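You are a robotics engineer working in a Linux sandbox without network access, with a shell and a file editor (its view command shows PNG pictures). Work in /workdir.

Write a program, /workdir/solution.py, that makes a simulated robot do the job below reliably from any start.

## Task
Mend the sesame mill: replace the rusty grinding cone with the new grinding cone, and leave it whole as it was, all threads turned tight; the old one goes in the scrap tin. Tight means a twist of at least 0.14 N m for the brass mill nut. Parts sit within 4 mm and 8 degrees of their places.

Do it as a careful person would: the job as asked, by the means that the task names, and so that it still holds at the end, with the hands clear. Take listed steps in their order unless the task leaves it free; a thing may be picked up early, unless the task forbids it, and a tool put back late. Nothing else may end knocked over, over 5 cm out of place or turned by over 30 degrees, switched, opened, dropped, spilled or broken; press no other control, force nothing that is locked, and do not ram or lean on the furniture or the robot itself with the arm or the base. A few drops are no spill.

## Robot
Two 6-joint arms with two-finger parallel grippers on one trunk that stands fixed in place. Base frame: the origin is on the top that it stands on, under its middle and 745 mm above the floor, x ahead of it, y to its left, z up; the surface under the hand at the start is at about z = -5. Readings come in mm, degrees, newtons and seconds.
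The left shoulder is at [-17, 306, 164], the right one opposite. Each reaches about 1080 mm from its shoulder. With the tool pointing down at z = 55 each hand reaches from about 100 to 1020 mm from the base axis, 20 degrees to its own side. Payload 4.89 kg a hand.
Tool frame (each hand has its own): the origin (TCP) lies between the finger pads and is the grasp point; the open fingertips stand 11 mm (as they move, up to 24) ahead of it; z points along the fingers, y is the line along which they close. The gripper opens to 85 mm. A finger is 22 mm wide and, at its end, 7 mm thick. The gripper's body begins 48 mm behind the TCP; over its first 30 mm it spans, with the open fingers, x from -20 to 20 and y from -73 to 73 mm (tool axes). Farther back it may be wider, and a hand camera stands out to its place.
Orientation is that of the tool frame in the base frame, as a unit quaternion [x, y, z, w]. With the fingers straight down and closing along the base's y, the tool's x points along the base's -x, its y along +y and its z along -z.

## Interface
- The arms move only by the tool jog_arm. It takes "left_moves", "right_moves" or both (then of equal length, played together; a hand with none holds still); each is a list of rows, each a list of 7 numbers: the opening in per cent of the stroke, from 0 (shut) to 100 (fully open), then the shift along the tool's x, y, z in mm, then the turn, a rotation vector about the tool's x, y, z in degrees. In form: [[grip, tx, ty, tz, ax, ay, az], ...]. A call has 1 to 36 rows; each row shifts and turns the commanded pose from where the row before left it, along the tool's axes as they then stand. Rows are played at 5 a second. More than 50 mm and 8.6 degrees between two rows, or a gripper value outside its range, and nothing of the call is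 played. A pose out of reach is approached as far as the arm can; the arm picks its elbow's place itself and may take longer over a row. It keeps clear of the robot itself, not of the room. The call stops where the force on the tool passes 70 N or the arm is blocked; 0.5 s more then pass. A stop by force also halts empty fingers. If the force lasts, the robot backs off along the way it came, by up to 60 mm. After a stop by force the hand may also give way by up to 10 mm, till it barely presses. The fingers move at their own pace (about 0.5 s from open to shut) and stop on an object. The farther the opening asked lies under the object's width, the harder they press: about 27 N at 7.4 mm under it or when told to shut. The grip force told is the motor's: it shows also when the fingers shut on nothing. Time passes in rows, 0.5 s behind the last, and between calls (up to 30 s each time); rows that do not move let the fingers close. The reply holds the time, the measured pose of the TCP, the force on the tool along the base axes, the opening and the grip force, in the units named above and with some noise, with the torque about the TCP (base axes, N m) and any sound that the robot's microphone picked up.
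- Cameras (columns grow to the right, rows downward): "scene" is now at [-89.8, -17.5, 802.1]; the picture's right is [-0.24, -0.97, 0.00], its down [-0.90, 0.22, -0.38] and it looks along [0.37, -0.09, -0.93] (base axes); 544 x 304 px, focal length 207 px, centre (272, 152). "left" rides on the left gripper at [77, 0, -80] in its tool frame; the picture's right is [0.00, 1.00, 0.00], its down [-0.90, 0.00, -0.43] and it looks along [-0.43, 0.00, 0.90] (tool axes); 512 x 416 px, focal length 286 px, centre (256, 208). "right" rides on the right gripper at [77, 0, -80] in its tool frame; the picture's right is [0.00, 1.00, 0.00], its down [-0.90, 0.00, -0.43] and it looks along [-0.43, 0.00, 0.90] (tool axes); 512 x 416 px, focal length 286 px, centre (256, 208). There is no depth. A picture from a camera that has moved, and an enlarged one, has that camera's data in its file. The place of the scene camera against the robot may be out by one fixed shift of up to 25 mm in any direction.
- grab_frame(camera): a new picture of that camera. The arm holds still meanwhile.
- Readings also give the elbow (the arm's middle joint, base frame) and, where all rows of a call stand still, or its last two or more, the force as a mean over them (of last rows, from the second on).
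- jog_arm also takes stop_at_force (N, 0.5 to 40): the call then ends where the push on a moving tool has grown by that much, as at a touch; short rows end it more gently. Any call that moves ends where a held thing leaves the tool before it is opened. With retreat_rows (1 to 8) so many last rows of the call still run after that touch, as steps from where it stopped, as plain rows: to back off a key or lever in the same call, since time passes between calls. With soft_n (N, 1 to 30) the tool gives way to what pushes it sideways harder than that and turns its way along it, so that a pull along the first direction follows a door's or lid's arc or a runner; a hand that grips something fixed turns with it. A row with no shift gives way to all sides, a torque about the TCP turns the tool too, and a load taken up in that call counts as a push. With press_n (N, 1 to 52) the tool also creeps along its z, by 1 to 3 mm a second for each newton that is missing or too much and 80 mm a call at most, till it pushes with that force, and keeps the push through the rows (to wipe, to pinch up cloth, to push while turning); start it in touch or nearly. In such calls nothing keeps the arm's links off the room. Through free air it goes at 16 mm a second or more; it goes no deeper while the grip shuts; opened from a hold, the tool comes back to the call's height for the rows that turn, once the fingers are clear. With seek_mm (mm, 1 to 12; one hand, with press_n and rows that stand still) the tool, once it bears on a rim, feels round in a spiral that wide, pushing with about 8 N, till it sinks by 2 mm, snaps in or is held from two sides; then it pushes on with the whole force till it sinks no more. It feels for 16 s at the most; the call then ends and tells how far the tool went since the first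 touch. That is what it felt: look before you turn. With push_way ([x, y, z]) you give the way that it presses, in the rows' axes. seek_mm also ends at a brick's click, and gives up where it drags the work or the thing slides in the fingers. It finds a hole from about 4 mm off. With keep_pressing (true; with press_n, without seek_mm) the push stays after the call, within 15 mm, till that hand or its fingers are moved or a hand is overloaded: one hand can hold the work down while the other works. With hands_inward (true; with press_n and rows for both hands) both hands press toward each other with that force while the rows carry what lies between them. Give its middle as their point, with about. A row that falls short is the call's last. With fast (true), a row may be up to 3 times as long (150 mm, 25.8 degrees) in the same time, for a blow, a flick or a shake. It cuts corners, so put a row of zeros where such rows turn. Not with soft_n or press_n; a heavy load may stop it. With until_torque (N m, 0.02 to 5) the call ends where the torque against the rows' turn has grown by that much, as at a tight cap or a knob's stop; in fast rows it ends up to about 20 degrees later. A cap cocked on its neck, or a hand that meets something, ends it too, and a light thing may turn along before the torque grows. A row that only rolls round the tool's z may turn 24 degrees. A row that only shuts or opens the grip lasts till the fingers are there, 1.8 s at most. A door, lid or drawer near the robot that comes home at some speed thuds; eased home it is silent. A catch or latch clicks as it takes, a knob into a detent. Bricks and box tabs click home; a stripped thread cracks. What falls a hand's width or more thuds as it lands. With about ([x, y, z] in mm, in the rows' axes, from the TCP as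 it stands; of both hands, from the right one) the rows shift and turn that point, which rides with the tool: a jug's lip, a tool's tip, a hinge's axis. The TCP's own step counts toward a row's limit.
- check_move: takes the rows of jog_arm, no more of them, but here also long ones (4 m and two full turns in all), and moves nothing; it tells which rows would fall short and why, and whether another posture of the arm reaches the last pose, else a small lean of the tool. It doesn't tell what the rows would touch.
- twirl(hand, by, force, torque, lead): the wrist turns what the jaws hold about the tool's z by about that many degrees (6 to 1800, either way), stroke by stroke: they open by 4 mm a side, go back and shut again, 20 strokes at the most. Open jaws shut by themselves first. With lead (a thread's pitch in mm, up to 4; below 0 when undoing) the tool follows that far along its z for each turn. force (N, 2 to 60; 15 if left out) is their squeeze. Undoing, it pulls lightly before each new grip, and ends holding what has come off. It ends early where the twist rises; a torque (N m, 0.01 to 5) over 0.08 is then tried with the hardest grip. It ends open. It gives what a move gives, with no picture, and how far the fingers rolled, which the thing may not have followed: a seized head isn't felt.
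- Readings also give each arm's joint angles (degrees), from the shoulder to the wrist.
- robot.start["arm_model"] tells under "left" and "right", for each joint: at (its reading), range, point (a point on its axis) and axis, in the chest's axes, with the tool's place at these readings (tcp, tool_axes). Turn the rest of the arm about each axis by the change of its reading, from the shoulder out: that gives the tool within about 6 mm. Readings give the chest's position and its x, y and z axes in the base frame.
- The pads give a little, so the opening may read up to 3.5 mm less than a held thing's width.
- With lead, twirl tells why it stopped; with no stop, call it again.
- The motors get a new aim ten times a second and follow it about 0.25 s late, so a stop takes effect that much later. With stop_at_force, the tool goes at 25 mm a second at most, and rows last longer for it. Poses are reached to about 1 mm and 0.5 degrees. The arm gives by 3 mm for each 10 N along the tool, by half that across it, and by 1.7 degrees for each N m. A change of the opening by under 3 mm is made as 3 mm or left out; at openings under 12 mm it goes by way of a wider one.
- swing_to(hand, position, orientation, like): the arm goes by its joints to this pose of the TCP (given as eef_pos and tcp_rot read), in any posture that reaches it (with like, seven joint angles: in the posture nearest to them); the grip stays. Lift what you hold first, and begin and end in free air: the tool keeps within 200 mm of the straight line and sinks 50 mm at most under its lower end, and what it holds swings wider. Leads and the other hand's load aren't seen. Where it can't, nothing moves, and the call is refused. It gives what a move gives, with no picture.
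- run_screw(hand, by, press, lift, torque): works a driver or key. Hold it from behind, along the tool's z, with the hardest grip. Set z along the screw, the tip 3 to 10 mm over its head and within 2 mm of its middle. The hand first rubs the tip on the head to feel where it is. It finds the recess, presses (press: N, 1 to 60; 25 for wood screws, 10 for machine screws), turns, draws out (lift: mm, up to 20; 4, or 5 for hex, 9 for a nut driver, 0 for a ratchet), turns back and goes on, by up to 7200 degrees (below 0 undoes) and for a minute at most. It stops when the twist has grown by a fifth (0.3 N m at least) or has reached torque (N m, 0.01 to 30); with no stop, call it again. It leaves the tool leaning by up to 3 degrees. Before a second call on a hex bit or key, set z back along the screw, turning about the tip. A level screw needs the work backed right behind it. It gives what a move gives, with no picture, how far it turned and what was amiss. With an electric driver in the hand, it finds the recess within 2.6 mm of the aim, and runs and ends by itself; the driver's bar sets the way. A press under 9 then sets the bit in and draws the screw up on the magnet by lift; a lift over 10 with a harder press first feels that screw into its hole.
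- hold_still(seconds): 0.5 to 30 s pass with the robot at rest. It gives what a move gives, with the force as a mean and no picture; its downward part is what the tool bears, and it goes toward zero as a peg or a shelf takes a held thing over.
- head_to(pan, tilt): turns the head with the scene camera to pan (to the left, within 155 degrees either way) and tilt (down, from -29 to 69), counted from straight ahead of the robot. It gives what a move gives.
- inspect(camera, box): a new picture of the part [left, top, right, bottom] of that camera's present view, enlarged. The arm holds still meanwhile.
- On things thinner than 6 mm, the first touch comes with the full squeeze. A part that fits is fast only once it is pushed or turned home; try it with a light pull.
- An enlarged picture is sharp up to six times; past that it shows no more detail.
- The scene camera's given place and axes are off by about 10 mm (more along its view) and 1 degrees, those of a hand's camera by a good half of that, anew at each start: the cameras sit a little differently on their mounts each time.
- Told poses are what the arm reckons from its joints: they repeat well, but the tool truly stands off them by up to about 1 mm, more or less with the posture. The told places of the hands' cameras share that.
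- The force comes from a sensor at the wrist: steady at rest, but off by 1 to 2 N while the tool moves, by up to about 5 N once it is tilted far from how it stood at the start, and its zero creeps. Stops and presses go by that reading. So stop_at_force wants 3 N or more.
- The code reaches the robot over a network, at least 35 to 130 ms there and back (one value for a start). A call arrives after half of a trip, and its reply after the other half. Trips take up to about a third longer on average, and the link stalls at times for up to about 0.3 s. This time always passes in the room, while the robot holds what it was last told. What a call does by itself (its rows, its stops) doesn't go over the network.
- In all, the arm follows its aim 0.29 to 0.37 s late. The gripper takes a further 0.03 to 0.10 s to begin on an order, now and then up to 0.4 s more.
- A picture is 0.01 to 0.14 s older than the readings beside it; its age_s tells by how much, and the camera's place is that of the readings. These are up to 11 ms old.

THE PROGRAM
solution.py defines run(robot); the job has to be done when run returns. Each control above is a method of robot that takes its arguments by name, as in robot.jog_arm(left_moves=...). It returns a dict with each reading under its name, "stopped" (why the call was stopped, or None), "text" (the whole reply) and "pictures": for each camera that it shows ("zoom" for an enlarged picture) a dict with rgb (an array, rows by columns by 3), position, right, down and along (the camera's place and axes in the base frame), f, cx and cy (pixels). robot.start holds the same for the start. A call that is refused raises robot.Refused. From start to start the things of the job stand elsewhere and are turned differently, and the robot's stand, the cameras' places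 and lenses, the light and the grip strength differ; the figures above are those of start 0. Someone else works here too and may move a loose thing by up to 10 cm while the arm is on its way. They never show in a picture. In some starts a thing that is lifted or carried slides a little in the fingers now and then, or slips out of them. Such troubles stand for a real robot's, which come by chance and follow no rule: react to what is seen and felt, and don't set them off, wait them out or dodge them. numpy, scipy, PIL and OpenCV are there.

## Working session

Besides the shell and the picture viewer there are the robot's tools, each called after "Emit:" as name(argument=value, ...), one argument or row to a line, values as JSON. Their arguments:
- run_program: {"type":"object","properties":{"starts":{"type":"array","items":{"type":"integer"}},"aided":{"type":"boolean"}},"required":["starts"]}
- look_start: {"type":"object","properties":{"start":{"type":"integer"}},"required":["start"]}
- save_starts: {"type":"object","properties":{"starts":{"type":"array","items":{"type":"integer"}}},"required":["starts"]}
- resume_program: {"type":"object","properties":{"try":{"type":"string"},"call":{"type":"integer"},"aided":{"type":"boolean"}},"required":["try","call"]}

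Start 0 reads:
time: 0.0
left_eef_pos: [556.2, -77.6, 368.4]
left_tcp_rot: [-0.001, 1.0, 0.0, 0.0]
left_force: [0.0, 0.0, 0.0]
left_moment: [0.0, 0.0, 0.0]
left_grip_width: 85.2
left_finger_force: 0.0
left_joint angles: [34.1, 28.9, 0.0, 50.2, 79.0, 90.0, 34.1]
left_elbow: [225.8, 299.1, 535.9]
right_eef_pos: [224.0, -317.3, 459.2]
right_tcp_rot: [0.0, 1.0, 0.001, 0.001]
right_force: [0.0, 0.0, 0.0]
right_moment: [0.0, 0.0, 0.0]
right_grip_width: 85.2
right_finger_force: 0.2
right_joint angles: [-12.0, -42.0, 0.0, 97.6, 55.6, 89.9, -12.0]
right_elbow: [-217.1, -354.0, 480.1]
chest position: [-0.0, 0.1, 163.8]
chest axes: [[1.0, -0.0001, 0.0], [0.0001, 1.0, 0.0], [0.0, 0.0, 1.0]]
head pan, tilt: [-14.0, 67.8]
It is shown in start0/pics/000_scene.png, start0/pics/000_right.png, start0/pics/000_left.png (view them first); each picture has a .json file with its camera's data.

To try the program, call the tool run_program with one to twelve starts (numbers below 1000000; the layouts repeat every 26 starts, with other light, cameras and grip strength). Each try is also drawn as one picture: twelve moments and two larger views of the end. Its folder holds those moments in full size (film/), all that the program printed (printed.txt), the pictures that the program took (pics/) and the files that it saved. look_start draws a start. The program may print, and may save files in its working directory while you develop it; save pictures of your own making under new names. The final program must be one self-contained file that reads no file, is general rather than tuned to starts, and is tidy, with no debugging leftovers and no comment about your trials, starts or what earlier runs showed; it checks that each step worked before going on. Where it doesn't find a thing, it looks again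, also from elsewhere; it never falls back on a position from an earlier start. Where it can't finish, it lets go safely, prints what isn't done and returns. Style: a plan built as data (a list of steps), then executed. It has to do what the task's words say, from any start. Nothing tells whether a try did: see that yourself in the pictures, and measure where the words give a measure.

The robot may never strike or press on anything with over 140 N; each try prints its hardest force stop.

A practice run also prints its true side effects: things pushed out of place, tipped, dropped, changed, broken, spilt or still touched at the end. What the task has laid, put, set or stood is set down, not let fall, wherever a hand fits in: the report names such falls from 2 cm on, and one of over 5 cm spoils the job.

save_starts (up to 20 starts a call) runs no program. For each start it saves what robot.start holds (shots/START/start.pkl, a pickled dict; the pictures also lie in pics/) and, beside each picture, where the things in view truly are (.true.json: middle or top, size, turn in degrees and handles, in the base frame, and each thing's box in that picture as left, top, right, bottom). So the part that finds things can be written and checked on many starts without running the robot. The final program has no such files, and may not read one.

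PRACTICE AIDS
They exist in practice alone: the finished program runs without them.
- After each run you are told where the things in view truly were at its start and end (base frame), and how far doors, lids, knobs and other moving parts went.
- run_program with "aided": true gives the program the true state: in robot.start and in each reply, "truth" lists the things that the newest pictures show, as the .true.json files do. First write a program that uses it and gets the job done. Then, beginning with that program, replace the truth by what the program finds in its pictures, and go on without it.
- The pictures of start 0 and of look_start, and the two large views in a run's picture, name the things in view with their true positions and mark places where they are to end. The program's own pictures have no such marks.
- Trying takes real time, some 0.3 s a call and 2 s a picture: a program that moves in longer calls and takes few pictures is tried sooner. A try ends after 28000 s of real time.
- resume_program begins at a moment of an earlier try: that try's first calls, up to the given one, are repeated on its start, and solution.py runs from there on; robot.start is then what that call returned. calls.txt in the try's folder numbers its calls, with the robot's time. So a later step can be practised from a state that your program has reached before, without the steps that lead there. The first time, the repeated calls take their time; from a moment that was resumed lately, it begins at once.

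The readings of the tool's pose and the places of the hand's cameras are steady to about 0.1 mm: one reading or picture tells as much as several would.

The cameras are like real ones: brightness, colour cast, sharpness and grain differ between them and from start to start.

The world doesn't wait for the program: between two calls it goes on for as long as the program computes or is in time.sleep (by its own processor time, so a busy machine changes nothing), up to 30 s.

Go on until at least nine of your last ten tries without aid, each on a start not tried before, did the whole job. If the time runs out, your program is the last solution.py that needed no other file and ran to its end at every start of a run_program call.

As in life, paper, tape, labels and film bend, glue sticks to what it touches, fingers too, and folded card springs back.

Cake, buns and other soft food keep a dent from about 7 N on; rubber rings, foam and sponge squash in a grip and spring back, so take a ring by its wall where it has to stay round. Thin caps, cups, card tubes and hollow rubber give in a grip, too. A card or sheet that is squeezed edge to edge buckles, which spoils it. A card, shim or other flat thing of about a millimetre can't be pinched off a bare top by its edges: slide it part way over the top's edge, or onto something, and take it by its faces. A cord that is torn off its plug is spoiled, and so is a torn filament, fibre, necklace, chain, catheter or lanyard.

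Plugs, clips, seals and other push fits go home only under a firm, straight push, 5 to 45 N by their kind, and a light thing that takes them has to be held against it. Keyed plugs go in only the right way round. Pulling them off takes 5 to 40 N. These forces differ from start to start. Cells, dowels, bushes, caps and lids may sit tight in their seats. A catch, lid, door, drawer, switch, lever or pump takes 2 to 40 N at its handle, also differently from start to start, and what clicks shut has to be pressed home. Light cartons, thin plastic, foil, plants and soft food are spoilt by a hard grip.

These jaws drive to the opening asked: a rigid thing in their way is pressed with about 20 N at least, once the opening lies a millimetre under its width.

```bash
cd /workdir && ls -laR . | head -50 && cat start0/pics/*.json; nproc; free -g; python3 -c "import cv2, scipy, numpy; print(cv2.__version__, scipy.__version__, numpy.__version__)"
```

```text
.:
total 16
drwxr-xr-x  4 agent agent 4096 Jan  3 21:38 .
drwxr-xr-x 22 root  root  4096 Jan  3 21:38 ..
drwxr-xr-x  2 agent agent 4096 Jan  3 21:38 pics
drwxr-xr-x  3 agent agent 4096 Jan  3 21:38 start0

./pics:
total 8
drwxr-xr-x 2 agent agent 4096 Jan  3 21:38 .
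drwxr-xr-x 4 agent agent 4096 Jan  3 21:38 ..

./start0:
total 12
drwxr-xr-x 3 agent agent 4096 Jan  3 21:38 .
drwxr-xr-x 4 agent agent 4096 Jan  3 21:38 ..
drwxr-xr-x 2 agent agent 4096 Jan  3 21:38 pics

./start0/pics:
total 880
drwxr-xr-x 2 agent agent   4096 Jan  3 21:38 .
drwxr-xr-x 3 agent agent   4096 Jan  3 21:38 ..
-rw-r--r-- 1 agent agent    191 Jan  1  1970 000_left.json
-rw-r--r-- 1 agent agent 309306 Jan  1  1970 000_left.png
-rw-r--r-- 1 agent agent    193 Jan  1  1970 000_right.json
-rw-r--r-- 1 agent agent 318225 Jan  1  1970 000_right.png
-rw-r--r-- 1 agent agent    196 Jan  1  1970 000_scene.json
-rw-r--r-- 1 agent agent 249191 Jan  1  1970 000_scene.png
{"position": [479.0, -76.8, 448.6], "right": [-0.0014, 1.0, -0.0006], "down": [0.9032, 0.0015, 0.4292], "along": [0.4292, -0.0, -0.9032], "f": 286.0, "cx": 256.0, "cy": 208.0, "age_s": 0.026}{"position": [147.0, -318.2, 537.7], "right": [-0.0011, 1.0, 0.0012], "down": [0.9023, 0.0004, 0.4312], "along": [0.4312, 0.0016, -0.9023], "f": 286.0, "cx": 256.0, "cy": 208.0, "age_s": 0.017}{"position": [-89.8, -17.5, 802.1], "right": [-0.2424, -0.9702, 0.0], "down": [-0.8981, 0.2244, -0.3781], "along": [0.3669, -0.0917, -0.9257], "f": 206.6, "cx": 272.0, "cy": 152.0, "age_s": 0.047}2
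               total        used        free      shared  buff/cache   available
Mem:               3           0           3           0           0           3
Swap:              0           0           0
4.12.0 1.16.1 2.3.5
```

View /workdir/start0/pics/000_scene.png

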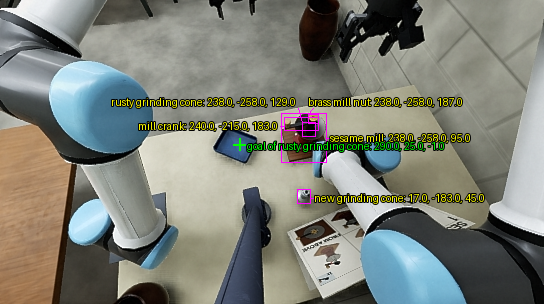

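View /workdir/start0/pics/000_right.png

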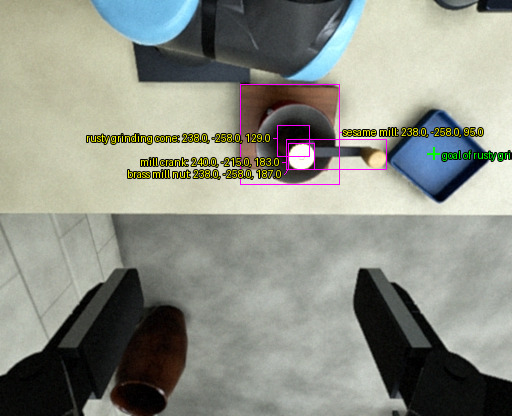

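View /workdir/start0/pics/000_left.png

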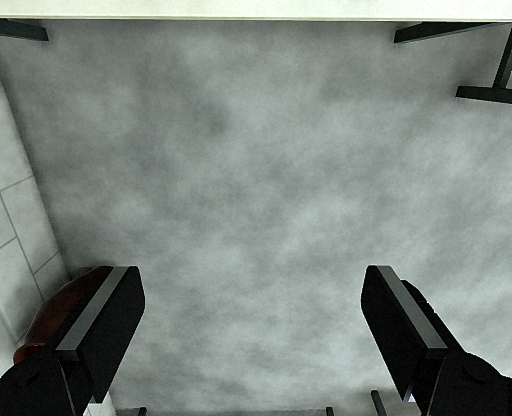

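Emit:
save_starts(
  starts=[0,1,2,3,4,5,6,7,8,9,10,11,12,13,14,15,16,17,18,19],
)

```text
shots/0: start.pkl, pics/000_scene.true.json, pics/000_right.true.json, pics/000_left.true.json
shots/1: start.pkl, pics/000_scene.true.json, pics/000_right.true.json, pics/000_left.true.json
shots/2: start.pkl, pics/000_scene.true.json, pics/000_right.true.json, pics/000_left.true.json
shots/3: start.pkl, pics/000_scene.true.json, pics/000_right.true.json, pics/000_left.true.json
shots/4: start.pkl, pics/000_scene.true.json, pics/000_right.true.json, pics/000_left.true.json
shots/5: start.pkl, pics/000_scene.true.json, pics/000_right.true.json, pics/000_left.true.json
shots/6: start.pkl, pics/000_scene.true.json, pics/000_right.true.json, pics/000_left.true.json
shots/7: start.pkl, pics/000_scene.true.json, pics/000_right.true.json, pics/000_left.true.json
shots/8: start.pkl, pics/000_scene.true.json, pics/000_right.true.json, pics/000_left.true.json
shots/9: start.pkl, pics/000_scene.true.json, pics/000_right.true.json, pics/000_left.true.json
shots/10: start.pkl, pics/000_scene.true.json, pics/000_right.true.json, pics/000_left.true.json
shots/11: start.pkl, pics/000_scene.true.json, pics/000_right.true.json, pics/000_left.true.json
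shots/12: start.pkl, pics/000_scene.true.json, pics/000_right.true.json, pics/000_left.true.json
shots/13: start.pkl, pics/000_scene.true.json, pics/000_right.true.json, pics/000_left.true.json
shots/14: start.pkl, pics/000_scene.true.json, pics/000_right.true.json, pics/000_left.true.json
shots/15: start.pkl, pics/000_scene.true.json, pics/000_right.true.json, pics/000_left.true.json
shots/16: start.pkl, pics/000_scene.true.json, pics/000_right.true.json, pics/000_left.true.json
shots/17: start.pkl, pics/000_scene.true.json, pics/000_right.true.json, pics/000_left.true.json
shots/18: start.pkl, pics/000_scene.true.json, pics/000_right.true.json, pics/000_left.true.json
shots/19: start.pkl, pics/000_scene.true.json, pics/000_right.true.json, pics/000_left.true.json
```

Emit:
look_start(
  start=0,
)

```text
time: 0.0
left_eef_pos: [556.2, -77.6, 368.4]
left_tcp_rot: [-0.001, 1.0, 0.0, 0.0]
left_force: [0.0, 0.0, 0.0]
left_moment: [0.0, 0.0, 0.0]
left_grip_width: 85.2
left_finger_force: 0.0
left_joint angles: [34.1, 28.9, 0.0, 50.2, 79.0, 90.0, 34.1]
left_elbow: [225.8, 299.1, 535.9]
right_eef_pos: [224.0, -317.3, 459.2]
right_tcp_rot: [0.0, 1.0, 0.001, 0.001]
right_force: [0.0, 0.0, 0.0]
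right_moment: [0.0, 0.0, 0.0]
right_grip_width: 85.2
right_finger_force: 0.2
right_joint angles: [-12.0, -42.0, 0.0, 97.6, 55.6, 89.9, -12.0]
right_elbow: [-217.1, -354.0, 480.1]
chest position: [-0.0, 0.1, 163.8]
chest axes: [[1.0, -0.0001, 0.0], [0.0001, 1.0, 0.0], [0.0, 0.0, 1.0]]
head pan, tilt: [-14.0, 67.8]
pictures: runs/002_start0/pics/000_scene.png, runs/002_start0/pics/000_right.png, runs/002_start0/pics/000_left.png
```

Emit:
save_starts(
  starts=[20,21,22,23,24,25],
)

```text
shots/20: start.pkl, pics/000_scene.true.json, pics/000_right.true.json, pics/000_left.true.json
shots/21: start.pkl, pics/000_scene.true.json, pics/000_right.true.json, pics/000_left.true.json
shots/22: start.pkl, pics/000_scene.true.json, pics/000_right.true.json, pics/000_left.true.json
shots/23: start.pkl, pics/000_scene.true.json, pics/000_right.true.json, pics/000_left.true.json
shots/24: start.pkl, pics/000_scene.true.json, pics/000_right.true.json, pics/000_left.true.json
shots/25: start.pkl, pics/000_scene.true.json, pics/000_right.true.json, pics/000_left.true.json
```

```bash
cd /workdir && ls shots/0 shots/0/pics; cat shots/0/pics/000_scene.true.json; echo; cat shots/0/pics/000_right.true.json; python3 -c "
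import pickle
s=pickle.load(open('shots/0/start.pkl','rb'))
for k,v in s.items():
    if k!='pictures': print(k, v)
print({k:{a:(b if a!='rgb' else b.shape) for a,b in v.items()} for k,v in s['pictures'].items()})
"
```

```text
shots/0:
pics
start.pkl

shots/0/pics:
000_left.json
000_left.png
000_left.true.json
000_right.json
000_right.png
000_right.true.json
000_scene.json
000_scene.png
000_scene.true.json
{"time_s": 0.0, "things": [{"name": "sesame mill", "centre": [238.0, -258.0, 95.0], "size": [170.0, 150.0, 199.0], "yaw": 89.0, "tilt": 0, "foot_top_z": [-5.0, 194.0], "box": [281, 113, 326, 162]}, {"name": "new grinding cone", "centre": [17.0, -183.0, 45.0], "size": [49.0, 49.0, 100.0], "yaw": -70.0, "tilt": 0, "foot_top_z": [-5.0, 95.0], "box": [297, 189, 310, 203]}, {"name": "mill crank", "centre": [240.0, -215.0, 183.0], "size": [116.0, 32.0, 44.0], "yaw": 89.0, "tilt": 4, "foot_top_z": [157.0, 210.0], "box": [284, 117, 318, 130]}, {"name": "brass mill nut", "centre": [238.0, -258.0, 187.0], "size": [30.0, 30.0, 16.0], "yaw": 89.0, "tilt": 0, "foot_top_z": [179.0, 195.0], "box": [308, 114, 318, 123]}, {"name": "rusty grinding cone", "centre": [238.0, -258.0, 129.0], "size": [49.0, 49.0, 100.0], "yaw": 89.0, "tilt": 0, "foot_top_z": [78.0, 179.0], "box": [302, 122, 315, 136]}, {"name": "scrap tin", "top": [290.0, 25.0, -1.0], "size": [144.0, 114.0], "yaw": 53.0}]}
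{"time_s": 0.0, "things": [{"name": "sesame mill", "centre": [238.0, -258.0, 95.0], "size": [170.0, 150.0, 199.0], "yaw": 89.0, "tilt": 0, "foot_top_z": [-5.0, 194.0], "box": [240, 84, 339, 184]}, {"name": "new grinding cone", "centre": [17.0, -183.0, 45.0], "size": [49.0, 49.0, 100.0], "yaw": -70.0, "tilt": 0, "foot_top_z": [-5.0, 95.0]}, {"name": "mill crank", "centre": [240.0, -215.0, 183.0], "size": [116.0, 32.0, 44.0], "yaw": 89.0, "tilt": 4, "foot_top_z": [157.0, 210.0], "box": [286, 139, 386, 169]}, {"name": "brass mill nut", "centre": [238.0, -258.0, 187.0], "size": [30.0, 30.0, 16.0], "yaw": 89.0, "tilt": 0, "foot_top_z": [179.0, 195.0], "box": [288, 143, 314, 169]}, {"name": "rusty grinding cone", "centre": [238.0, -258.0, 129.0], "size": [49.0, 49.0, 100.0], "yaw": 89.0, "tilt": 0, "foot_top_z": [78.0, 179.0], "box": [277, 125, 309, 156]}, {"name": "scrap tin", "top": [290.0, 25.0, -1.0], "size": [144.0, 114.0], "yaw": 53.0}]}stopped None
text time: 0.0
left_eef_pos: [556.2, -77.6, 368.4]
left_tcp_rot: [-0.001, 1.0, 0.0, 0.0]
left_force: [0.0, 0.0, 0.0]
left_moment: [0.0, 0.0, 0.0]
left_grip_width: 85.2
left_finger_force: 0.0
left_joint angles: [34.1, 28.9, 0.0, 50.2, 79.0, 90.0, 34.1]
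left_elbow: [225.8, 299.1, 535.9]
right_eef_pos: [224.0, -317.3, 459.2]
right_tcp_rot: [0.0, 1.0, 0.001, 0.001]
right_force: [0.0, 0.0, 0.0]
right_moment: [0.0, 0.0, 0.0]
right_grip_width: 85.2
right_finger_force: 0.2
right_joint angles: [-12.0, -42.0, 0.0, 97.6, 55.6, 89.9, -12.0]
right_elbow: [-217.1, -354.0, 480.1]
chest position: [-0.0, 0.1, 163.8]
chest axes: [[1.0, -0.0001, 0.0], [0.0001, 1.0, 0.0], [0.0, 0.0, 1.0]]
head pan, tilt: [-14.0, 67.8]
time 0.0
left_eef_pos [556.2, -77.6, 368.4]
left_tcp_rot [-0.001, 1.0, 0.0, 0.0]
left_force [0.0, 0.0, 0.0]
left_moment [0.0, 0.0, 0.0]
left_grip_width 85.2
left_finger_force 0.0
left_joint angles [34.1, 28.9, 0.0, 50.2, 79.0, 90.0, 34.1]
left_elbow [225.8, 299.1, 535.9]
right_eef_pos [224.0, -317.3, 459.2]
right_tcp_rot [0.0, 1.0, 0.001, 0.001]
right_force [0.0, 0.0, 0.0]
right_moment [0.0, 0.0, 0.0]
right_grip_width 85.2
right_finger_force 0.2
right_joint angles [-12.0, -42.0, 0.0, 97.6, 55.6, 89.9, -12.0]
right_elbow [-217.1, -354.0, 480.1]
chest position [-0.0, 0.1, 163.8]
chest axes [[1.0, -0.0001, 0.0], [0.0001, 1.0, 0.0], [0.0, 0.0, 1.0]]
head pan, tilt [-14.0, 67.8]
arm_model {'left': {'at': [34.08, 28.86, 0.0, 50.21, 79.03, 89.98, 34.14], 'range': [[-170.0, 170.0], [-95.0, 112.0], [0.0, 0.0], [2.0, 164.0], [-66.0, 273.0], [-170.0, 170.0], [-175.0, 175.0]], 'point': [[60.0, 420.0, 0.0], [-17.3, 305.7, 0.0], [-17.3, 305.7, 0.0], [226.0, 299.3, 372.3], [544.8, 83.6, 446.6], [473.6, -21.6, 446.6], [556.4, -77.6, 346.6]], 'axis': [[0.0, 0.0, -1.0], [0.5603, 0.8283, 0.0], [0.0, 0.0, 0.0], [0.5603, 0.8283, 0.0], [-0.5603, -0.8283, 0.0], [0.8283, -0.5603, -0.0006], [0.0007, 0.0, 1.0]], 'slides': [False, False, False, False, False, False, False], 'tcp': [556.3, -77.6, 204.5], 'tool_axes': [[-1.0, -0.001, 0.0007], [-0.001, 1.0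, 0.0], [-0.0007, 0.0, -1.0]]}, 'right': {'at': [-11.98, -42.0, 0.0, 97.59, 55.65, 89.86, -12.03], 'range': [[-170.0, 170.0], [-95.0, 112.0], [0.0, 0.0], [2.0, 164.0], [-66.0, 273.0], [-170.0, 170.0], [-175.0, 175.0]], 'point': [[60.0, -420.0, 0.0], [88.6, -285.0, 0.0], [88.6, -285.0, 0.0], [-216.7, -354.1, 315.9], [99.6, -421.3, 537.4], [126.0, -297.0, 537.4], [224.0, -317.6, 437.5]], 'axis': [[0.0, 0.0, 1.0], [0.2075, 0.9782, 0.0], [0.0, 0.0, 0.0], [0.2075, 0.9782, 0.0], [-0.2075, -0.9782, 0.0], [-0.9782, 0.2075, -0.0009], [0.0014, 0.0021, -1.0]], 'slides': [False, False, False, False, False, False, False], 'tcp': [224.2, -317.3, 295.4], 'tool_axes': [[-1.0, -0.0008, -0.0014], [-0.0008, 1.0, 0.0021], [0.0014, 0.0021, -1.0]]}}
{'scene': {'position': array([-89.8, -17.5, 802.1]), 'right': array([-0.2424, -0.9702,  0.    ]), 'down': array([-0.8981,  0.2244, -0.3781]), 'along': array([ 0.3669, -0.0917, -0.9257]), 'f': 206.6, 'cx': 272.0, 'cy': 152.0, 'age_s': 0.047, 'rgb': (304, 544, 3)}, 'right': {'position': array([ 147. , -318.2,  537.7]), 'right': array([-0.0011,  1.    ,  0.0012]), 'down': array([9.023e-01, 4.000e-04, 4.312e-01]), 'along': array([ 0.4312,  0.0016, -0.9023]), 'f': 286.0, 'cx': 256.0, 'cy': 208.0, 'age_s': 0.017, 'rgb': (416, 512, 3)}, 'left': {'position': array([479. , -76.8, 448.6]), 'right': array([-1.4e-03,  1.0e+00, -6.0e-04]), 'down': array([0.9032, 0.0015, 0.4292]), 'along': array([ 0.4292, -0.    , -0.9032]), 'f': 286.0, 'cx': 256.0, 'cy': 208.0, 'age_s': 0.026, 'rgb': (416, 512, 3)}}
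```

```bash
cd /workdir && cat > /tmp/ov.py <<'E'
import pickle, json, numpy as np
from PIL import Image, ImageDraw
for i in range(26):
    s=pickle.load(open(f'shots/{i}/start.pkl','rb'))
    t=json.load(open(f'shots/{i}/pics/000_scene.true.json'))
    print(i,'L',s['left_eef_pos'],'R',s['right_eef_pos'],'chest',s['chest position'],s['chest axes'][0],'head',s['head pan, tilt'], s['pictures']['scene']['position'], s['pictures']['scene']['f'], s['pictures']['left']['f'])
    for th in t['things']:
        print('    ',{k:v for k,v in th.items() if k!='box'})
for g in range(0,26,6):
    W=Image.new('RGB',(544*2*3//2,304*3*3//2))
    for k,i in enumerate(range(g,min(g+6,26))):
        s=pickle.load(open(f'shots/{i}/start.pkl','rb'))
        im=Image.fromarray(s['pictures']['scene']['rgb']).resize((816,456),Image.LANCZOS)
        ImageDraw.Draw(im).text((5,5),str(i),fill=(255,0,0))
        W.paste(im,((k%2)*816,(k//2)*456))
    W.save(f'/tmp/ov{g}.png')
E
python3 /tmp/ov.py | sed "s/'//g; s/\.0\b//g; s/name: //" | cut -c1-200
```

```text
0 L [556.2, -77.6, 368.4] R [224, -317.3, 459.2] chest [-0, 0.1, 163.8] [1, -0.0001, 0] head [-14, 67.8] [-89.8 -17.5 802.1] 206.6 286
     {sesame mill, centre: [238, -258, 95], size: [170, 150, 199], yaw: 89, tilt: 0, foot_top_z: [-5, 194]}
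     {new grinding cone, centre: [17, -183, 45], size: [49, 49, 100], yaw: -70, tilt: 0, foot_top_z: [-5, 95]}
     {mill crank, centre: [240, -215, 183], size: [116, 32, 44], yaw: 89, tilt: 4, foot_top_z: [157, 210]}
     {brass mill nut, centre: [238, -258, 187], size: [30, 30, 16], yaw: 89, tilt: 0, foot_top_z: [179, 195]}
     {rusty grinding cone, centre: [238, -258, 129], size: [49, 49, 100], yaw: 89, tilt: 0, foot_top_z: [78, 179]}
     {scrap tin, top: [290, 25, -1], size: [144, 114], yaw: 53}
1 L [528.3, 305.2, 369.4] R [450.7, -148.4, 425.9] chest [-0.2, 0.1, 163.9] [1, 0, 0] head [-3.4, 66.9] [-86.1  -4.4 803.2] 193.8 286
     {sesame mill, centre: [243, 110, 97], size: [170, 150, 199], yaw: -32, tilt: 0, foot_top_z: [-3, 196]}
     {new grinding cone, centre: [273, -101, 47], size: [49, 49, 100], yaw: 35, tilt: 0, foot_top_z: [-3, 97]}
     {mill crank, centre: [280, 87, 185], size: [116, 32, 44], yaw: -32, tilt: 4, foot_top_z: [158, 211]}
     {brass mill nut, centre: [243, 110, 189], size: [30, 30, 16], yaw: -32, tilt: 0, foot_top_z: [181, 197]}
     {rusty grinding cone, centre: [244, 110, 130], size: [49, 49, 100], yaw: -32, tilt: 0, foot_top_z: [80, 180]}
     {scrap tin, top: [25, -173, 1], size: [144, 114], yaw: -93}
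     {sesame mill leaflet, centre: [486, 325, 130], size: [420, 193, 265], yaw: -93, tilt: 0, foot_top_z: [-3, 262]}
2 L [481.2, 288.1, 442] R [585.4, -228.2, 370.3] chest [-0.1, -0.2, 163.9] [1, -0.0002, 0] head [7.6, 67.2] [-87.1   9.8 802.8] 246.5 286
     {sesame mill, centre: [159, 80, 96], size: [170, 150, 199], yaw: -110, tilt: 0, foot_top_z: [-3, 195]}
     {new grinding cone, centre: [292, -113, 47], size: [49, 49, 100], yaw: 59, tilt: 0, foot_top_z: [-3, 97]}
     {mill crank, centre: [144, 39, 184], size: [116, 32, 44], yaw: -110, tilt: 4, foot_top_z: [158, 211]}
     {brass mill nut, centre: [159, 80, 189], size: [30, 30, 16], yaw: -110, tilt: 0, foot_top_z: [181, 197]}
     {rusty grinding cone, centre: [159, 80, 130], size: [49, 49, 100], yaw: -110, tilt: 0, foot_top_z: [80, 180]}
     {scrap tin, top: [73, -162, 1], size: [144, 114], yaw: -119}
     {sesame mill leaflet, centre: [480, 145, 129], size: [420, 193, 265], yaw: -94, tilt: 0, foot_top_z: [-3, 262]}
     {shed crock, centre: [554, -545, 73], size: [140, 133, 152], yaw: -91, tilt: 0, foot_top_z: [-3, 148]}
3 L [461.8, 109.8, 406.5] R [493.1, -267.1, 449.5] chest [0, 0.1, 163.9] [1, 0.0001, 0] head [-6.4, 66.5] [-85.7  -8.3 803.7] 222.8 286
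     {sesame mill, centre: [180, -116, 96], size: [170, 150, 199], yaw: 131, tilt: 0, foot_top_z: [-3, 196]}
     {new grinding cone, centre: [158, 108, 47], size: [49, 49, 100], yaw: -138, tilt: 0, foot_top_z: [-3, 97]}
     {mill crank, centre: [152, -83, 185], size: [116, 32, 44], yaw: 131, tilt: 4, foot_top_z: [158, 211]}
     {brass mill nut, centre: [180, -116, 189], size: [30, 30, 16], yaw: 131, tilt: 0, foot_top_z: [181, 197]}
     {rusty grinding cone, centre: [180, -116, 130], size: [49, 49, 100], yaw: 131, tilt: 0, foot_top_z: [80, 180]}
     {scrap tin, top: [234, 286, 1], size: [144, 114], yaw: 78}
4 L [558.8, 232.9, 378.7] R [442.6, -171.5, 438.2] chest [0.1, -0.1, 164.1] [1, 0, 0] head [-1.6, 63.6] [-79.8  -2.2 807.6] 222.6 286
     {sesame mill, centre: [278, 78, 92], size: [170, 150, 199], yaw: -74, tilt: 0, foot_top_z: [-8, 191]}
     {new grinding cone, centre: [272, -105, 42], size: [49, 49, 100], yaw: -3, tilt: 0, foot_top_z: [-8, 92]}
     {mill crank, centre: [290, 36, 180], size: [116, 32, 44], yaw: -74, tilt: 4, foot_top_z: [154, 207]}
     {brass mill nut, centre: [278, 78, 184], size: [30, 30, 16], yaw: -74, tilt: 0, foot_top_z: [176, 192]}
     {rusty grinding cone, centre: [278, 78, 125], size: [49, 49, 100], yaw: -74, tilt: 0, foot_top_z: [75, 176]}
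     {scrap tin, top: [61, -162, -4], size: [144, 114], yaw: -103}
     {sesame mill leaflet, centre: [485, 443, 125], size: [420, 193, 265], yaw: -78, tilt: 0, foot_top_z: [-8, 258]}
5 L [546.2, 128.1, 345.7] R [567.6, -368.1, 357.7] chest [0, 0, 164.1] [1, 0, 0] head [-11.3, 67.5] [-88.5 -14.3 802.4] 246.1 286
     {sesame mill, centre: [206, 41, 90], size: [170, 150, 199], yaw: -72, tilt: 0, foot_top_z: [-10, 189]}
     {new grinding cone, centre: [351, -100, 40], size: [49, 49, 100], yaw: -176, tilt: 0, foot_top_z: [-10, 90]}
     {mill crank, centre: [220, 0, 178], size: [116, 32, 44], yaw: -72, tilt: 4, foot_top_z: [152, 205]}
     {brass mill nut, centre: [206, 41, 182], size: [30, 30, 16], yaw: -72, tilt: 0, foot_top_z: [174, 190]}
     {rusty grinding cone, centre: [206, 41, 124], size: [49, 49, 100], yaw: -72, tilt: 0, foot_top_z: [73, 174]}
     {scrap tin, top: [132, -185, -6], size: [144, 114], yaw: -102}
     {sesame mill leaflet, centre: [450, 271, 123], size: [420, 193, 265], yaw: -94, tilt: 0, foot_top_z: [-10, 256]}
     {shed crock, centre: [557, -576, 66], size: [140, 133, 152], yaw: -87, tilt: 0, foot_top_z: [-10, 142]}
6 L [501.9, 251.8, 427.1] R [460.7, -118.7, 418.1] chest [0.2, 0, 164.1] [1, -0.0003, 0] head [-8.6, 68.8] [-90.4 -10.4 800.7] 181.6 286
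     {sesame mill, centre: [187, 80, 98], size: [170, 150, 199], yaw: -163, tilt: 0, foot_top_z: [-1, 198]}
     {new grinding cone, centre: [309, -111, 49], size: [49, 49, 100], yaw: 102, tilt: 0, foot_top_z: [-1, 99]}
     {mill crank, centre: [145, 67, 187], size: [116, 32, 44], yaw: -163, tilt: 4, foot_top_z: [160, 213]}
     {brass mill nut, centre: [187, 80, 191], size: [30, 30, 16], yaw: -163, tilt: 0, foot_top_z: [183, 199]}
     {rusty grinding cone, centre: [187, 80, 132], size: [49, 49, 100], yaw: -163, tilt: 0, foot_top_z: [82, 182]}
     {scrap tin, top: [120, -186, 3], size: [144, 114], yaw: -53}
     {sesame mill leaflet, centre: [454, 200, 132], size: [420, 193, 265], yaw: -104, tilt: 0, foot_top_z: [-1, 264]}
7 L [513.7, 282.4, 355.3] R [467.8, 80.3, 356] chest [0.1, -0.1, 163.9] [1, 0, 0] head [6.4, 70.6] [-93.5   7.4 798.6] 237.6 286
     {sesame mill, centre: [206, 224, 92], size: [170, 150, 199], yaw: -145, tilt: 0, foot_top_z: [-8, 191]}
     {new grinding cone, centre: [191, -120, 42], size: [49, 49, 100], yaw: 10, tilt: 0, foot_top_z: [-8, 92]}
     {mill crank, centre: [171, 198, 180], size: [116, 32, 44], yaw: -145, tilt: 4, foot_top_z: [154, 207]}
     {brass mill nut, centre: [206, 224, 184], size: [30, 30, 16], yaw: -145, tilt: 0, foot_top_z: [176, 192]}
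     {rusty grinding cone, centre: [206, 224, 125], size: [49, 49, 100], yaw: -145, tilt: 0, foot_top_z: [75, 176]}
     {scrap tin, top: [48, -158, -4], size: [144, 114], yaw: -64}
     {sesame mill leaflet, centre: [444, 242, 125], size: [420, 193, 265], yaw: -95, tilt: 0, foot_top_z: [-8, 258]}
8 L [467.8, 309.2, 387.8] R [466.1, -92.4, 392.9] chest [-0, -0.1, 164] [1, 0.0001, 0] head [10.4, 66.4] [-86.3  13.5 803.7] 212.8 286
     {sesame mill, centre: [211, 135, 92], size: [170, 150, 199], yaw: -117, tilt: 0, foot_top_z: [-7, 191]}
     {new grinding cone, centre: [307, -50, 43], size: [49, 49, 100], yaw: 75, tilt: 0, foot_top_z: [-7, 93]}
     {mill crank, centre: [191, 96, 180], size: [116, 32, 44], yaw: -117, tilt: 4, foot_top_z: [154, 207]}
     {brass mill nut, centre: [211, 135, 185], size: [30, 30, 16], yaw: -117, tilt: 0, foot_top_z: [177, 193]}
     {rusty grinding cone, centre: [211, 135, 126], size: [49, 49, 100], yaw: -117, tilt: 0, foot_top_z: [76, 176]}
     {scrap tin, top: [209, -226, -3], size: [144, 114], yaw: -80}
     {sesame mill leaflet, centre: [547, 276, 125], size: [420, 193, 265], yaw: -90, tilt: 0, foot_top_z: [-7, 258]}
9 L [441.7, 346.3, 442.3] R [462.6, -106.7, 369.4] chest [-0, 0.2, 164] [1, 0, 0] head [-7.4, 63.4] [-80.  -10.5 807.9] 203.4 286
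     {sesame mill, centre: [234, 130, 93], size: [170, 150, 199], yaw: -107, tilt: 0, foot_top_z: [-7, 192]}
     {new grinding cone, centre: [256, -69, 43], size: [49, 49, 100], yaw: 142, tilt: 0, foot_top_z: [-7, 93]}
     {mill crank, centre: [221, 89, 181], size: [116, 32, 44], yaw: -107, tilt: 4, foot_top_z: [154, 207]}
     {brass mill nut, centre: [234, 130, 185], size: [30, 30, 16], yaw: -107, tilt: 0, foot_top_z: [177, 193]}
     {rusty grinding cone, centre: [234, 130, 126], size: [49, 49, 100], yaw: -107, tilt: 0, foot_top_z: [76, 176]}
     {scrap tin, top: [122, -147, -3], size: [144, 114], yaw: -113}
     {sesame mill leaflet, centre: [479, 391, 126], size: [420, 193, 265], yaw: -82, tilt: 0, foot_top_z: [-7, 258]}
10 L [486.3, 378.3, 398.9] R [380.2, -74.5, 420.8] chest [0.1, 0.2, 164] [1, -0.0003, 0] head [-3, 62.8] [-78.3  -4.3 808.8] 209.9 286
     {sesame mill, centre: [160, 127, 98], size: [170, 150, 199], yaw: -115, tilt: 0, foot_top_z: [-2, 197]}
     {new grinding cone, centre: [312, -80, 48], size: [49, 49, 100], yaw: 105, tilt: 0, foot_top_z: [-2, 98]}
     {mill crank, centre: [142, 87, 186], size: [116, 32, 44], yaw: -115, tilt: 4, foot_top_z: [160, 212]}
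     {brass mill nut, centre: [160, 127, 190], size: [30, 30, 16], yaw: -115, tilt: 0, foot_top_z: [182, 198]}
     {rusty grinding cone, centre: [160, 127, 131], size: [49, 49, 100], yaw: -115, tilt: 0, foot_top_z: [81, 181]}
     {scrap tin, top: [82, -166, 2], size: [144, 114], yaw: -66}
     {sesame mill leaflet, centre: [424, 219, 131], size: [420, 193, 265], yaw: -83, tilt: 0, foot_top_z: [-2, 264]}
11 L [412.2, 460.9, 423.8] R [475, -1.9, 390.3] chest [0.1, 0.1, 164] [1, 0.0001, 0] head [1.4, 69.2] [-90.5   1.6 800.3] 221.4 286
     {sesame mill, centre: [209, 183, 94], size: [170, 150, 199], yaw: -55, tilt: 0, foot_top_z: [-5, 194]}
     {new grinding cone, centre: [275, -48, 45], size: [49, 49, 100], yaw: -98, tilt: 0, foot_top_z: [-5, 95]}
     {mill crank, centre: [234, 147, 182], size: [116, 32, 44], yaw: -55, tilt: 4, foot_top_z: [156, 209]}
     {brass mill nut, centre: [209, 183, 187], size: [30, 30, 16], yaw: -55, tilt: 0, foot_top_z: [179, 195]}
     {rusty grinding cone, centre: [209, 183, 128], size: [49, 49, 100], yaw: -55, tilt: 0, foot_top_z: [78, 178]}
     {scrap tin, top: [89, -185, -1], size: [144, 114], yaw: -108}
     {sesame mill leaflet, centre: [486, 365, 127], size: [420, 193, 265], yaw: -93, tilt: 0, foot_top_z: [-5, 260]}
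12 L [512.4, 446.8, 430.4] R [560.5, -12.1, 362.4] chest [0.1, 0.1, 164.1] [1, 0, 0] head [4.4, 65.3] [-83.1   6.  805.2] 248.5 286
     {sesame mill, centre: [178, 148, 96], size: [170, 150, 199], yaw: -64, tilt: 0, foot_top_z: [-3, 196]}
     {new grinding cone, centre: [-2, -108, 47], size: [49, 49, 100], yaw: -102, tilt: 0, foot_top_z: [-3, 97]}
     {mill crank, centre: [197, 108, 185], size: [116, 32, 44], yaw: -64, tilt: 4, foot_top_z: [158, 211]}
     {brass mill nut, centre: [178, 148, 189], size: [30, 30, 16], yaw: -64, tilt: 0, foot_top_z: [181, 197]}
     {rusty grinding cone, centre: [178, 148, 130], size: [49, 49, 100], yaw: -64, tilt: 0, foot_top_z: [80, 180]}
     {scrap tin, top: [301, -125, 1], size: [144, 114], yaw: -100}
     {sesame mill leaflet, centre: [485, 365, 129], size: [420, 193, 265], yaw: -111, tilt: 0, foot_top_z: [-3, 262]}
13 L [369.9, 118.8, 454.2] R [529.2, -288.6, 383.2] chest [0, -0.1, 164.2] [1, 0.0002, 0] head [6.2, 71.7] [-95.8   6.9 797.4] 198.5 286
     {sesame mill, centre: [183, 64, 91], size: [170, 150, 199], yaw: -67, tilt: 0, foot_top_z: [-8, 191]}
     {new grinding cone, centre: [145, -153, 42], size: [49, 49, 100], yaw: 37, tilt: 0, foot_top_z: [-8, 92]}
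     {mill crank, centre: [199, 24, 179], size: [116, 32, 44], yaw: -67, tilt: 4, foot_top_z: [153, 206]}
     {brass mill nut, centre: [183, 64, 184], size: [30, 30, 16], yaw: -67, tilt: 0, foot_top_z: [176, 192]}
     {rusty grinding cone, centre: [183, 64, 125], size: [49, 49, 100], yaw: -67, tilt: 0, foot_top_z: [75, 175]}
     {scrap tin, top: [7, -191, -4], size: [144, 114], yaw: -66}
     {sesame mill leaflet, centre: [437, 222, 124], size: [420, 193, 265], yaw: -85, tilt: 0, foot_top_z: [-8, 257]}
     {shed crock, centre: [509, -538, 68], size: [140, 133, 152], yaw: -87, tilt: 0, foot_top_z: [-8, 144]}
14 L [410.3, 463.2, 353] R [385.6, 39.2, 384.5] chest [-0.1, 0, 164.1] [1, 0, 0] head [16.4, 65.7] [-86.8  21.5 804.7] 242.4 286
     {sesame mill, centre: [244, 197, 92], size: [170, 150, 199], yaw: -142, tilt: 0, foot_top_z: [-8, 191]}
     {new grinding cone, centre: [181, -67, 42], size: [49, 49, 100], yaw: 144, tilt: 0, foot_top_z: [-8, 92]}
     {mill crank, centre: [210, 170, 180], size: [116, 32, 44], yaw: -142, tilt: 4, foot_top_z: [153, 206]}
     {brass mill nut, centre: [244, 197, 184], size: [30, 30, 16], yaw: -142, tilt: 0, foot_top_z: [176, 192]}
     {rusty grinding cone, centre: [244, 197, 125], size: [49, 49, 100], yaw: -142, tilt: 0, foot_top_z: [75, 175]}
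     {scrap tin, top: [19, -154, -4], size: [144, 114], yaw: -80}
     {sesame mill leaflet, centre: [500, 195, 125], size: [420, 193, 265], yaw: -92, tilt: 0, foot_top_z: [-8, 257]}
15 L [229, 313.8, 453.8] R [385.5, 48.5, 362] chest [-0.1, -0.1, 164.1] [1, 0, 0] head [1.6, 60.8] [-74.8   2.4 811.6] 220.7 286
     {sesame mill, centre: [220, 219, 95], size: [170, 150, 199], yaw: -74, tilt: 0, foot_top_z: [-4, 195]}
     {new grinding cone, centre: [193, -51, 46], size: [49, 49, 100], yaw: 108, tilt: 0, foot_top_z: [-4, 96]}
     {mill crank, centre: [232, 177, 184], size: [116, 32, 44], yaw: -74, tilt: 4, foot_top_z: [157, 210]}
     {brass mill nut, centre: [220, 219, 188], size: [30, 30, 16], yaw: -74, tilt: 0, foot_top_z: [180, 196]}
     {rusty grinding cone, centre: [220, 219, 129], size: [49, 49, 100], yaw: -74, tilt: 0, foot_top_z: [79, 179]}
     {scrap tin, top: [94, -205, 0], size: [144, 114], yaw: -73}
16 L [472.1, 52, 410.7] R [451.3, -484.7, 433.4] chest [0.1, 0.1, 164] [1, 0, 0] head [-5.9, 68] [-88.5  -7.4 801.7] 249.4 286
     {sesame mill, centre: [169, -155, 98], size: [170, 150, 199], yaw: 134, tilt: 0, foot_top_z: [-1, 197]}
     {new grinding cone, centre: [189, 32, 49], size: [49, 49, 100], yaw: 143, tilt: 0, foot_top_z: [-1, 99]}
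     {mill crank, centre: [139, -124, 186], size: [116, 32, 44], yaw: 134, tilt: 4, foot_top_z: [160, 213]}
     {brass mill nut, centre: [169, -155, 191], size: [30, 30, 16], yaw: 134, tilt: 0, foot_top_z: [183, 199]}
     {rusty grinding cone, centre: [169, -155, 132], size: [49, 49, 100], yaw: 134, tilt: 0, foot_top_z: [81, 182]}
     {scrap tin, top: [309, 270, 3], size: [144, 114], yaw: 87}
17 L [414.5, 642.4, 400.5] R [387.8, 19.5, 439] chest [-0.1, -0.2, 164] [1, 0.0002, 0] head [-8.9, 67.6] [-88.1 -11.3 802.3] 235.1 286
     {sesame mill, centre: [243, 58, 92], size: [170, 150, 199], yaw: -56, tilt: 0, foot_top_z: [-7, 192]}
     {new grinding cone, centre: [99, -76, 12], size: [49, 49, 100], yaw: 113, tilt: 99, foot_top_z: [-28, 51]}
     {mill crank, centre: [262, 19, 181], size: [116, 32, 44], yaw: -66, tilt: 4, foot_top_z: [155, 207]}
     {brass mill nut, centre: [243, 58, 185], size: [30, 30, 16], yaw: -56, tilt: 0, foot_top_z: [177, 193]}
     {rusty grinding cone, centre: [244, 58, 126], size: [49, 49, 100], yaw: -66, tilt: 0, foot_top_z: [76, 176]}
     {scrap tin, top: [152, -196, -3], size: [144, 114], yaw: -107}
     {sesame mill leaflet, centre: [492, 246, 126], size: [420, 193, 265], yaw: -81, tilt: 0, foot_top_z: [-7, 258]}
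18 L [501.8, 251.6, 371.9] R [551.2, -264.5, 346.3] chest [-0.1, 0, 164] [1, 0, 0] head [1.6, 65.5] [-83.4   2.2 804.9] 239.2 286
     {sesame mill, centre: [221, 100, 92], size: [170, 150, 199], yaw: -42, tilt: 0, foot_top_z: [-8, 191]}
     {new grinding cone, centre: [230, -133, 42], size: [49, 49, 100], yaw: 147, tilt: 0, foot_top_z: [-8, 92]}
     {mill crank, centre: [253, 71, 180], size: [116, 32, 44], yaw: -42, tilt: 4, foot_top_z: [154, 206]}
     {brass mill nut, centre: [221, 100, 184], size: [30, 30, 16], yaw: -42, tilt: 0, foot_top_z: [176, 192]}
     {rusty grinding cone, centre: [221, 100, 125], size: [49, 49, 100], yaw: -42, tilt: 0, foot_top_z: [75, 175]}
     {scrap tin, top: [188, -275, -4], size: [144, 114], yaw: -79}
     {sesame mill leaflet, centre: [539, 247, 125], size: [420, 193, 265], yaw: -95, tilt: 0, foot_top_z: [-8, 258]}
     {shed crock, centre: [538, -539, 68], size: [140, 133, 152], yaw: -93, tilt: 0, foot_top_z: [-8, 144]}
19 L [405.6, 387.3, 450.1] R [387.7, 21.1, 382.5] chest [0, 0.1, 164.1] [1, 0, 0] head [14.3, 64.6] [-84.1  19.4 806.2] 195.2 286
     {sesame mill, centre: [197, 173, 99], size: [170, 150, 199], yaw: -107, tilt: 0, foot_top_z: [0, 198]}
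     {new grinding cone, centre: [367, -109, 50], size: [49, 49, 100], yaw: 111, tilt: 0, foot_top_z: [0, 100]}
     {mill crank, centre: [185, 132, 187], size: [116, 32, 44], yaw: -107, tilt: 4, foot_top_z: [161, 214]}
     {brass mill nut, centre: [197, 173, 192], size: [30, 30, 16], yaw: -107, tilt: 0, foot_top_z: [184, 200]}
     {rusty grinding cone, centre: [197, 173, 133], size: [49, 49, 100], yaw: -107, tilt: 0, foot_top_z: [83, 183]}
     {scrap tin, top: [78, -154, 4], size: [144, 114], yaw: -68}
     {sesame mill leaflet, centre: [458, 269, 132], size: [420, 193, 265], yaw: -73, tilt: 0, foot_top_z: [0, 265]}
20 L [428.3, 362.6, 451.1] R [558.9, -52.9, 371.7] chest [0, 0, 163.8] [1, 0, 0] head [17.8, 67.4] [-90.4  22.3 802.6] 243.9 286
     {sesame mill, centre: [203, 141, 99], size: [170, 150, 199], yaw: -73, tilt: 0, foot_top_z: [-1, 198]}
     {new grinding cone, centre: [272, -17, 49], size: [49, 49, 100], yaw: 125, tilt: 0, foot_top_z: [-1, 99]}
     {mill crank, centre: [216, 99, 187], size: [116, 32, 44], yaw: -73, tilt: 4, foot_top_z: [161, 213]}
     {brass mill nut, centre: [203, 141, 191], size: [30, 30, 16], yaw: -73, tilt: 0, foot_top_z: [183, 199]}
     {rusty grinding cone, centre: [203, 141, 132], size: [49, 49, 100], yaw: -73, tilt: 0, foot_top_z: [82, 182]}
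     {scrap tin, top: [150, -84, 3], size: [144, 114], yaw: -91}
     {sesame mill leaflet, centre: [446, 400, 132], size: [420, 193, 265], yaw: -99, tilt: 0, foot_top_z: [-1, 265]}
21 L [442, 173.3, 421.9] R [507.5, -239, 374.8] chest [0.2, 0, 163.8] [1, 0, 0] head [-3.9, 69.6] [-91.4  -4.7 799.8] 220.8 286
     {sesame mill, centre: [184, 54, 99], size: [170, 150, 199], yaw: -136, tilt: 0, foot_top_z: [-1, 198]}
     {new grinding cone, centre: [220, -111, 49], size: [49, 49, 100], yaw: 106, tilt: 0, foot_top_z: [-1, 99]}
     {mill crank, centre: [153, 24, 187], size: [116, 32, 44], yaw: -136, tilt: 4, foot_top_z: [161, 214]}
     {brass mill nut, centre: [184, 54, 191], size: [30, 30, 16], yaw: -136, tilt: 0, foot_top_z: [183, 199]}
     {rusty grinding cone, centre: [184, 54, 133], size: [49, 49, 100], yaw: -136, tilt: 0, foot_top_z: [82, 183]}
     {scrap tin, top: [85, -220, 3], size: [144, 114], yaw: -113}
     {shed crock, centre: [557, -460, 75], size: [140, 133, 152], yaw: -91, tilt: 0, foot_top_z: [-1, 151]}
     {sesame mill leaflet, centre: [485, 359, 132], size: [420, 193, 265], yaw: -97, tilt: 0, foot_top_z: [-1, 265]}
22 L [457.6, 547.6, 368.6] R [387.7, 26.2, 431.1] chest [-0, 0.1, 164] [1, -0.0002, 0] head [-1.4, 62.8] [-78.4  -2.  808.6] 204.5 286
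     {sesame mill, centre: [146, 156, 93], size: [170, 150, 199], yaw: -72, tilt: 0, foot_top_z: [-7, 192]}
     {new grinding cone, centre: [100, -195, 43], size: [49, 49, 100], yaw: -120, tilt: 0, foot_top_z: [-7, 93]}
     {mill crank, centre: [159, 114, 181], size: [116, 32, 44], yaw: -72, tilt: 4, foot_top_z: [154, 207]}
     {brass mill nut, centre: [146, 156, 185], size: [30, 30, 16], yaw: -72, tilt: 0, foot_top_z: [177, 193]}
     {rusty grinding cone, centre: [146, 155, 126], size: [49, 49, 100], yaw: -72, tilt: 0, foot_top_z: [76, 176]}
     {scrap tin, top: [180, -67, -3], size: [144, 114], yaw: -25}
     {sesame mill leaflet, centre: [391, 354, 126], size: [420, 193, 265], yaw: -98, tilt: 0, foot_top_z: [-7, 258]}
23 L [446.8, 339.5, 420.7] R [467.4, -84, 351.5] chest [0.2, 0, 164.1] [1, 0, 0] head [10.4, 60.9] [-76.3  15.3 811.4] 186 286
     {sesame mill, centre: [185, 116, 96], size: [170, 150, 199], yaw: -156, tilt: 0, foot_top_z: [-3, 196]}
     {new grinding cone, centre: [204, -74, 47], size: [49, 49, 100], yaw: -92, tilt: 0, foot_top_z: [-3, 97]}
     {mill crank, centre: [145, 99, 185], size: [116, 32, 44], yaw: -156, tilt: 4, foot_top_z: [158, 211]}
     {brass mill nut, centre: [185, 116, 189], size: [30, 30, 16], yaw: -156, tilt: 0, foot_top_z: [181, 197]}
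     {rusty grinding cone, centre: [185, 116, 130], size: [49, 49, 100], yaw: -156, tilt: 0, foot_top_z: [80, 180]}
     {scrap tin, top: [79, -206, 1], size: [144, 114], yaw: -118}
     {sesame mill leaflet, centre: [504, 324, 130], size: [420, 193, 265], yaw: -103, tilt: 0, foot_top_z: [-3, 262]}
24 L [473, 39, 409.4] R [464.9, -314.2, 444.5] chest [-0.1, 0, 164] [1, -0.0002, 0] head [-28.1, 61.9] [-86.4 -39.2 810.1] 206.4 286
     {sesame mill, centre: [200, 24, 96], size: [170, 150, 199], yaw: -99, tilt: 0, foot_top_z: [-3, 196]}
     {new grinding cone, centre: [353, -165, 47], size: [49, 49, 100], yaw: 79, tilt: 0, foot_top_z: [-3, 97]}
     {mill crank, centre: [193, -19, 185], size: [116, 32, 44], yaw: -99, tilt: 4, foot_top_z: [158, 211]}
     {brass mill nut, centre: [200, 24, 189], size: [30, 30, 16], yaw: -99, tilt: 0, foot_top_z: [181, 197]}
     {rusty grinding cone, centre: [200, 24, 130], size: [49, 49, 100], yaw: -99, tilt: 0, foot_top_z: [80, 180]}
     {scrap tin, top: [54, -221, 1], size: [144, 114], yaw: -80}
     {shed crock, centre: [572, -458, 73], size: [140, 133, 152], yaw: -87, tilt: 0, foot_top_z: [-3, 149]}
25 L [428.8, 204, 445.6] R [575.3, -188.7, 356] chest [-0.1, -0.1, 164.1] [1, -0.0004, 0] head [9.6, 61.1] [-76.4  14.1 811.2] 224.2 286
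     {sesame mill, centre: [176, 100, 93], size: [170, 150, 199], yaw: -154, tilt: 0, foot_top_z: [-6, 192]}
     {new grinding cone, centre: [313, -91, 44], size: [49, 49, 100], yaw: -122, tilt: 0, foot_top_z: [-6, 94]}
     {mill crank, centre: [137, 81, 181], size: [116, 32, 44], yaw: -154, tilt: 4, foot_top_z: [155, 208]}
     {brass mill nut, centre: [176, 100, 186], size: [30, 30, 16], yaw: -154, tilt: 0, foot_top_z: [178, 194]}
     {rusty grinding cone, centre: [176, 100, 127], size: [49, 49, 100], yaw: -154, tilt: 0, foot_top_z: [77, 177]}
     {scrap tin, top: [163, -219, -2], size: [144, 114], yaw: -86}
     {shed crock, centre: [599, -419, 70], size: [140, 133, 152], yaw: -85, tilt: 0, foot_top_z: [-6, 145]}
     {sesame mill leaflet, centre: [504, 274, 126], size: [420, 193, 265], yaw: -91, tilt: 0, foot_top_z: [-6, 259]}
```

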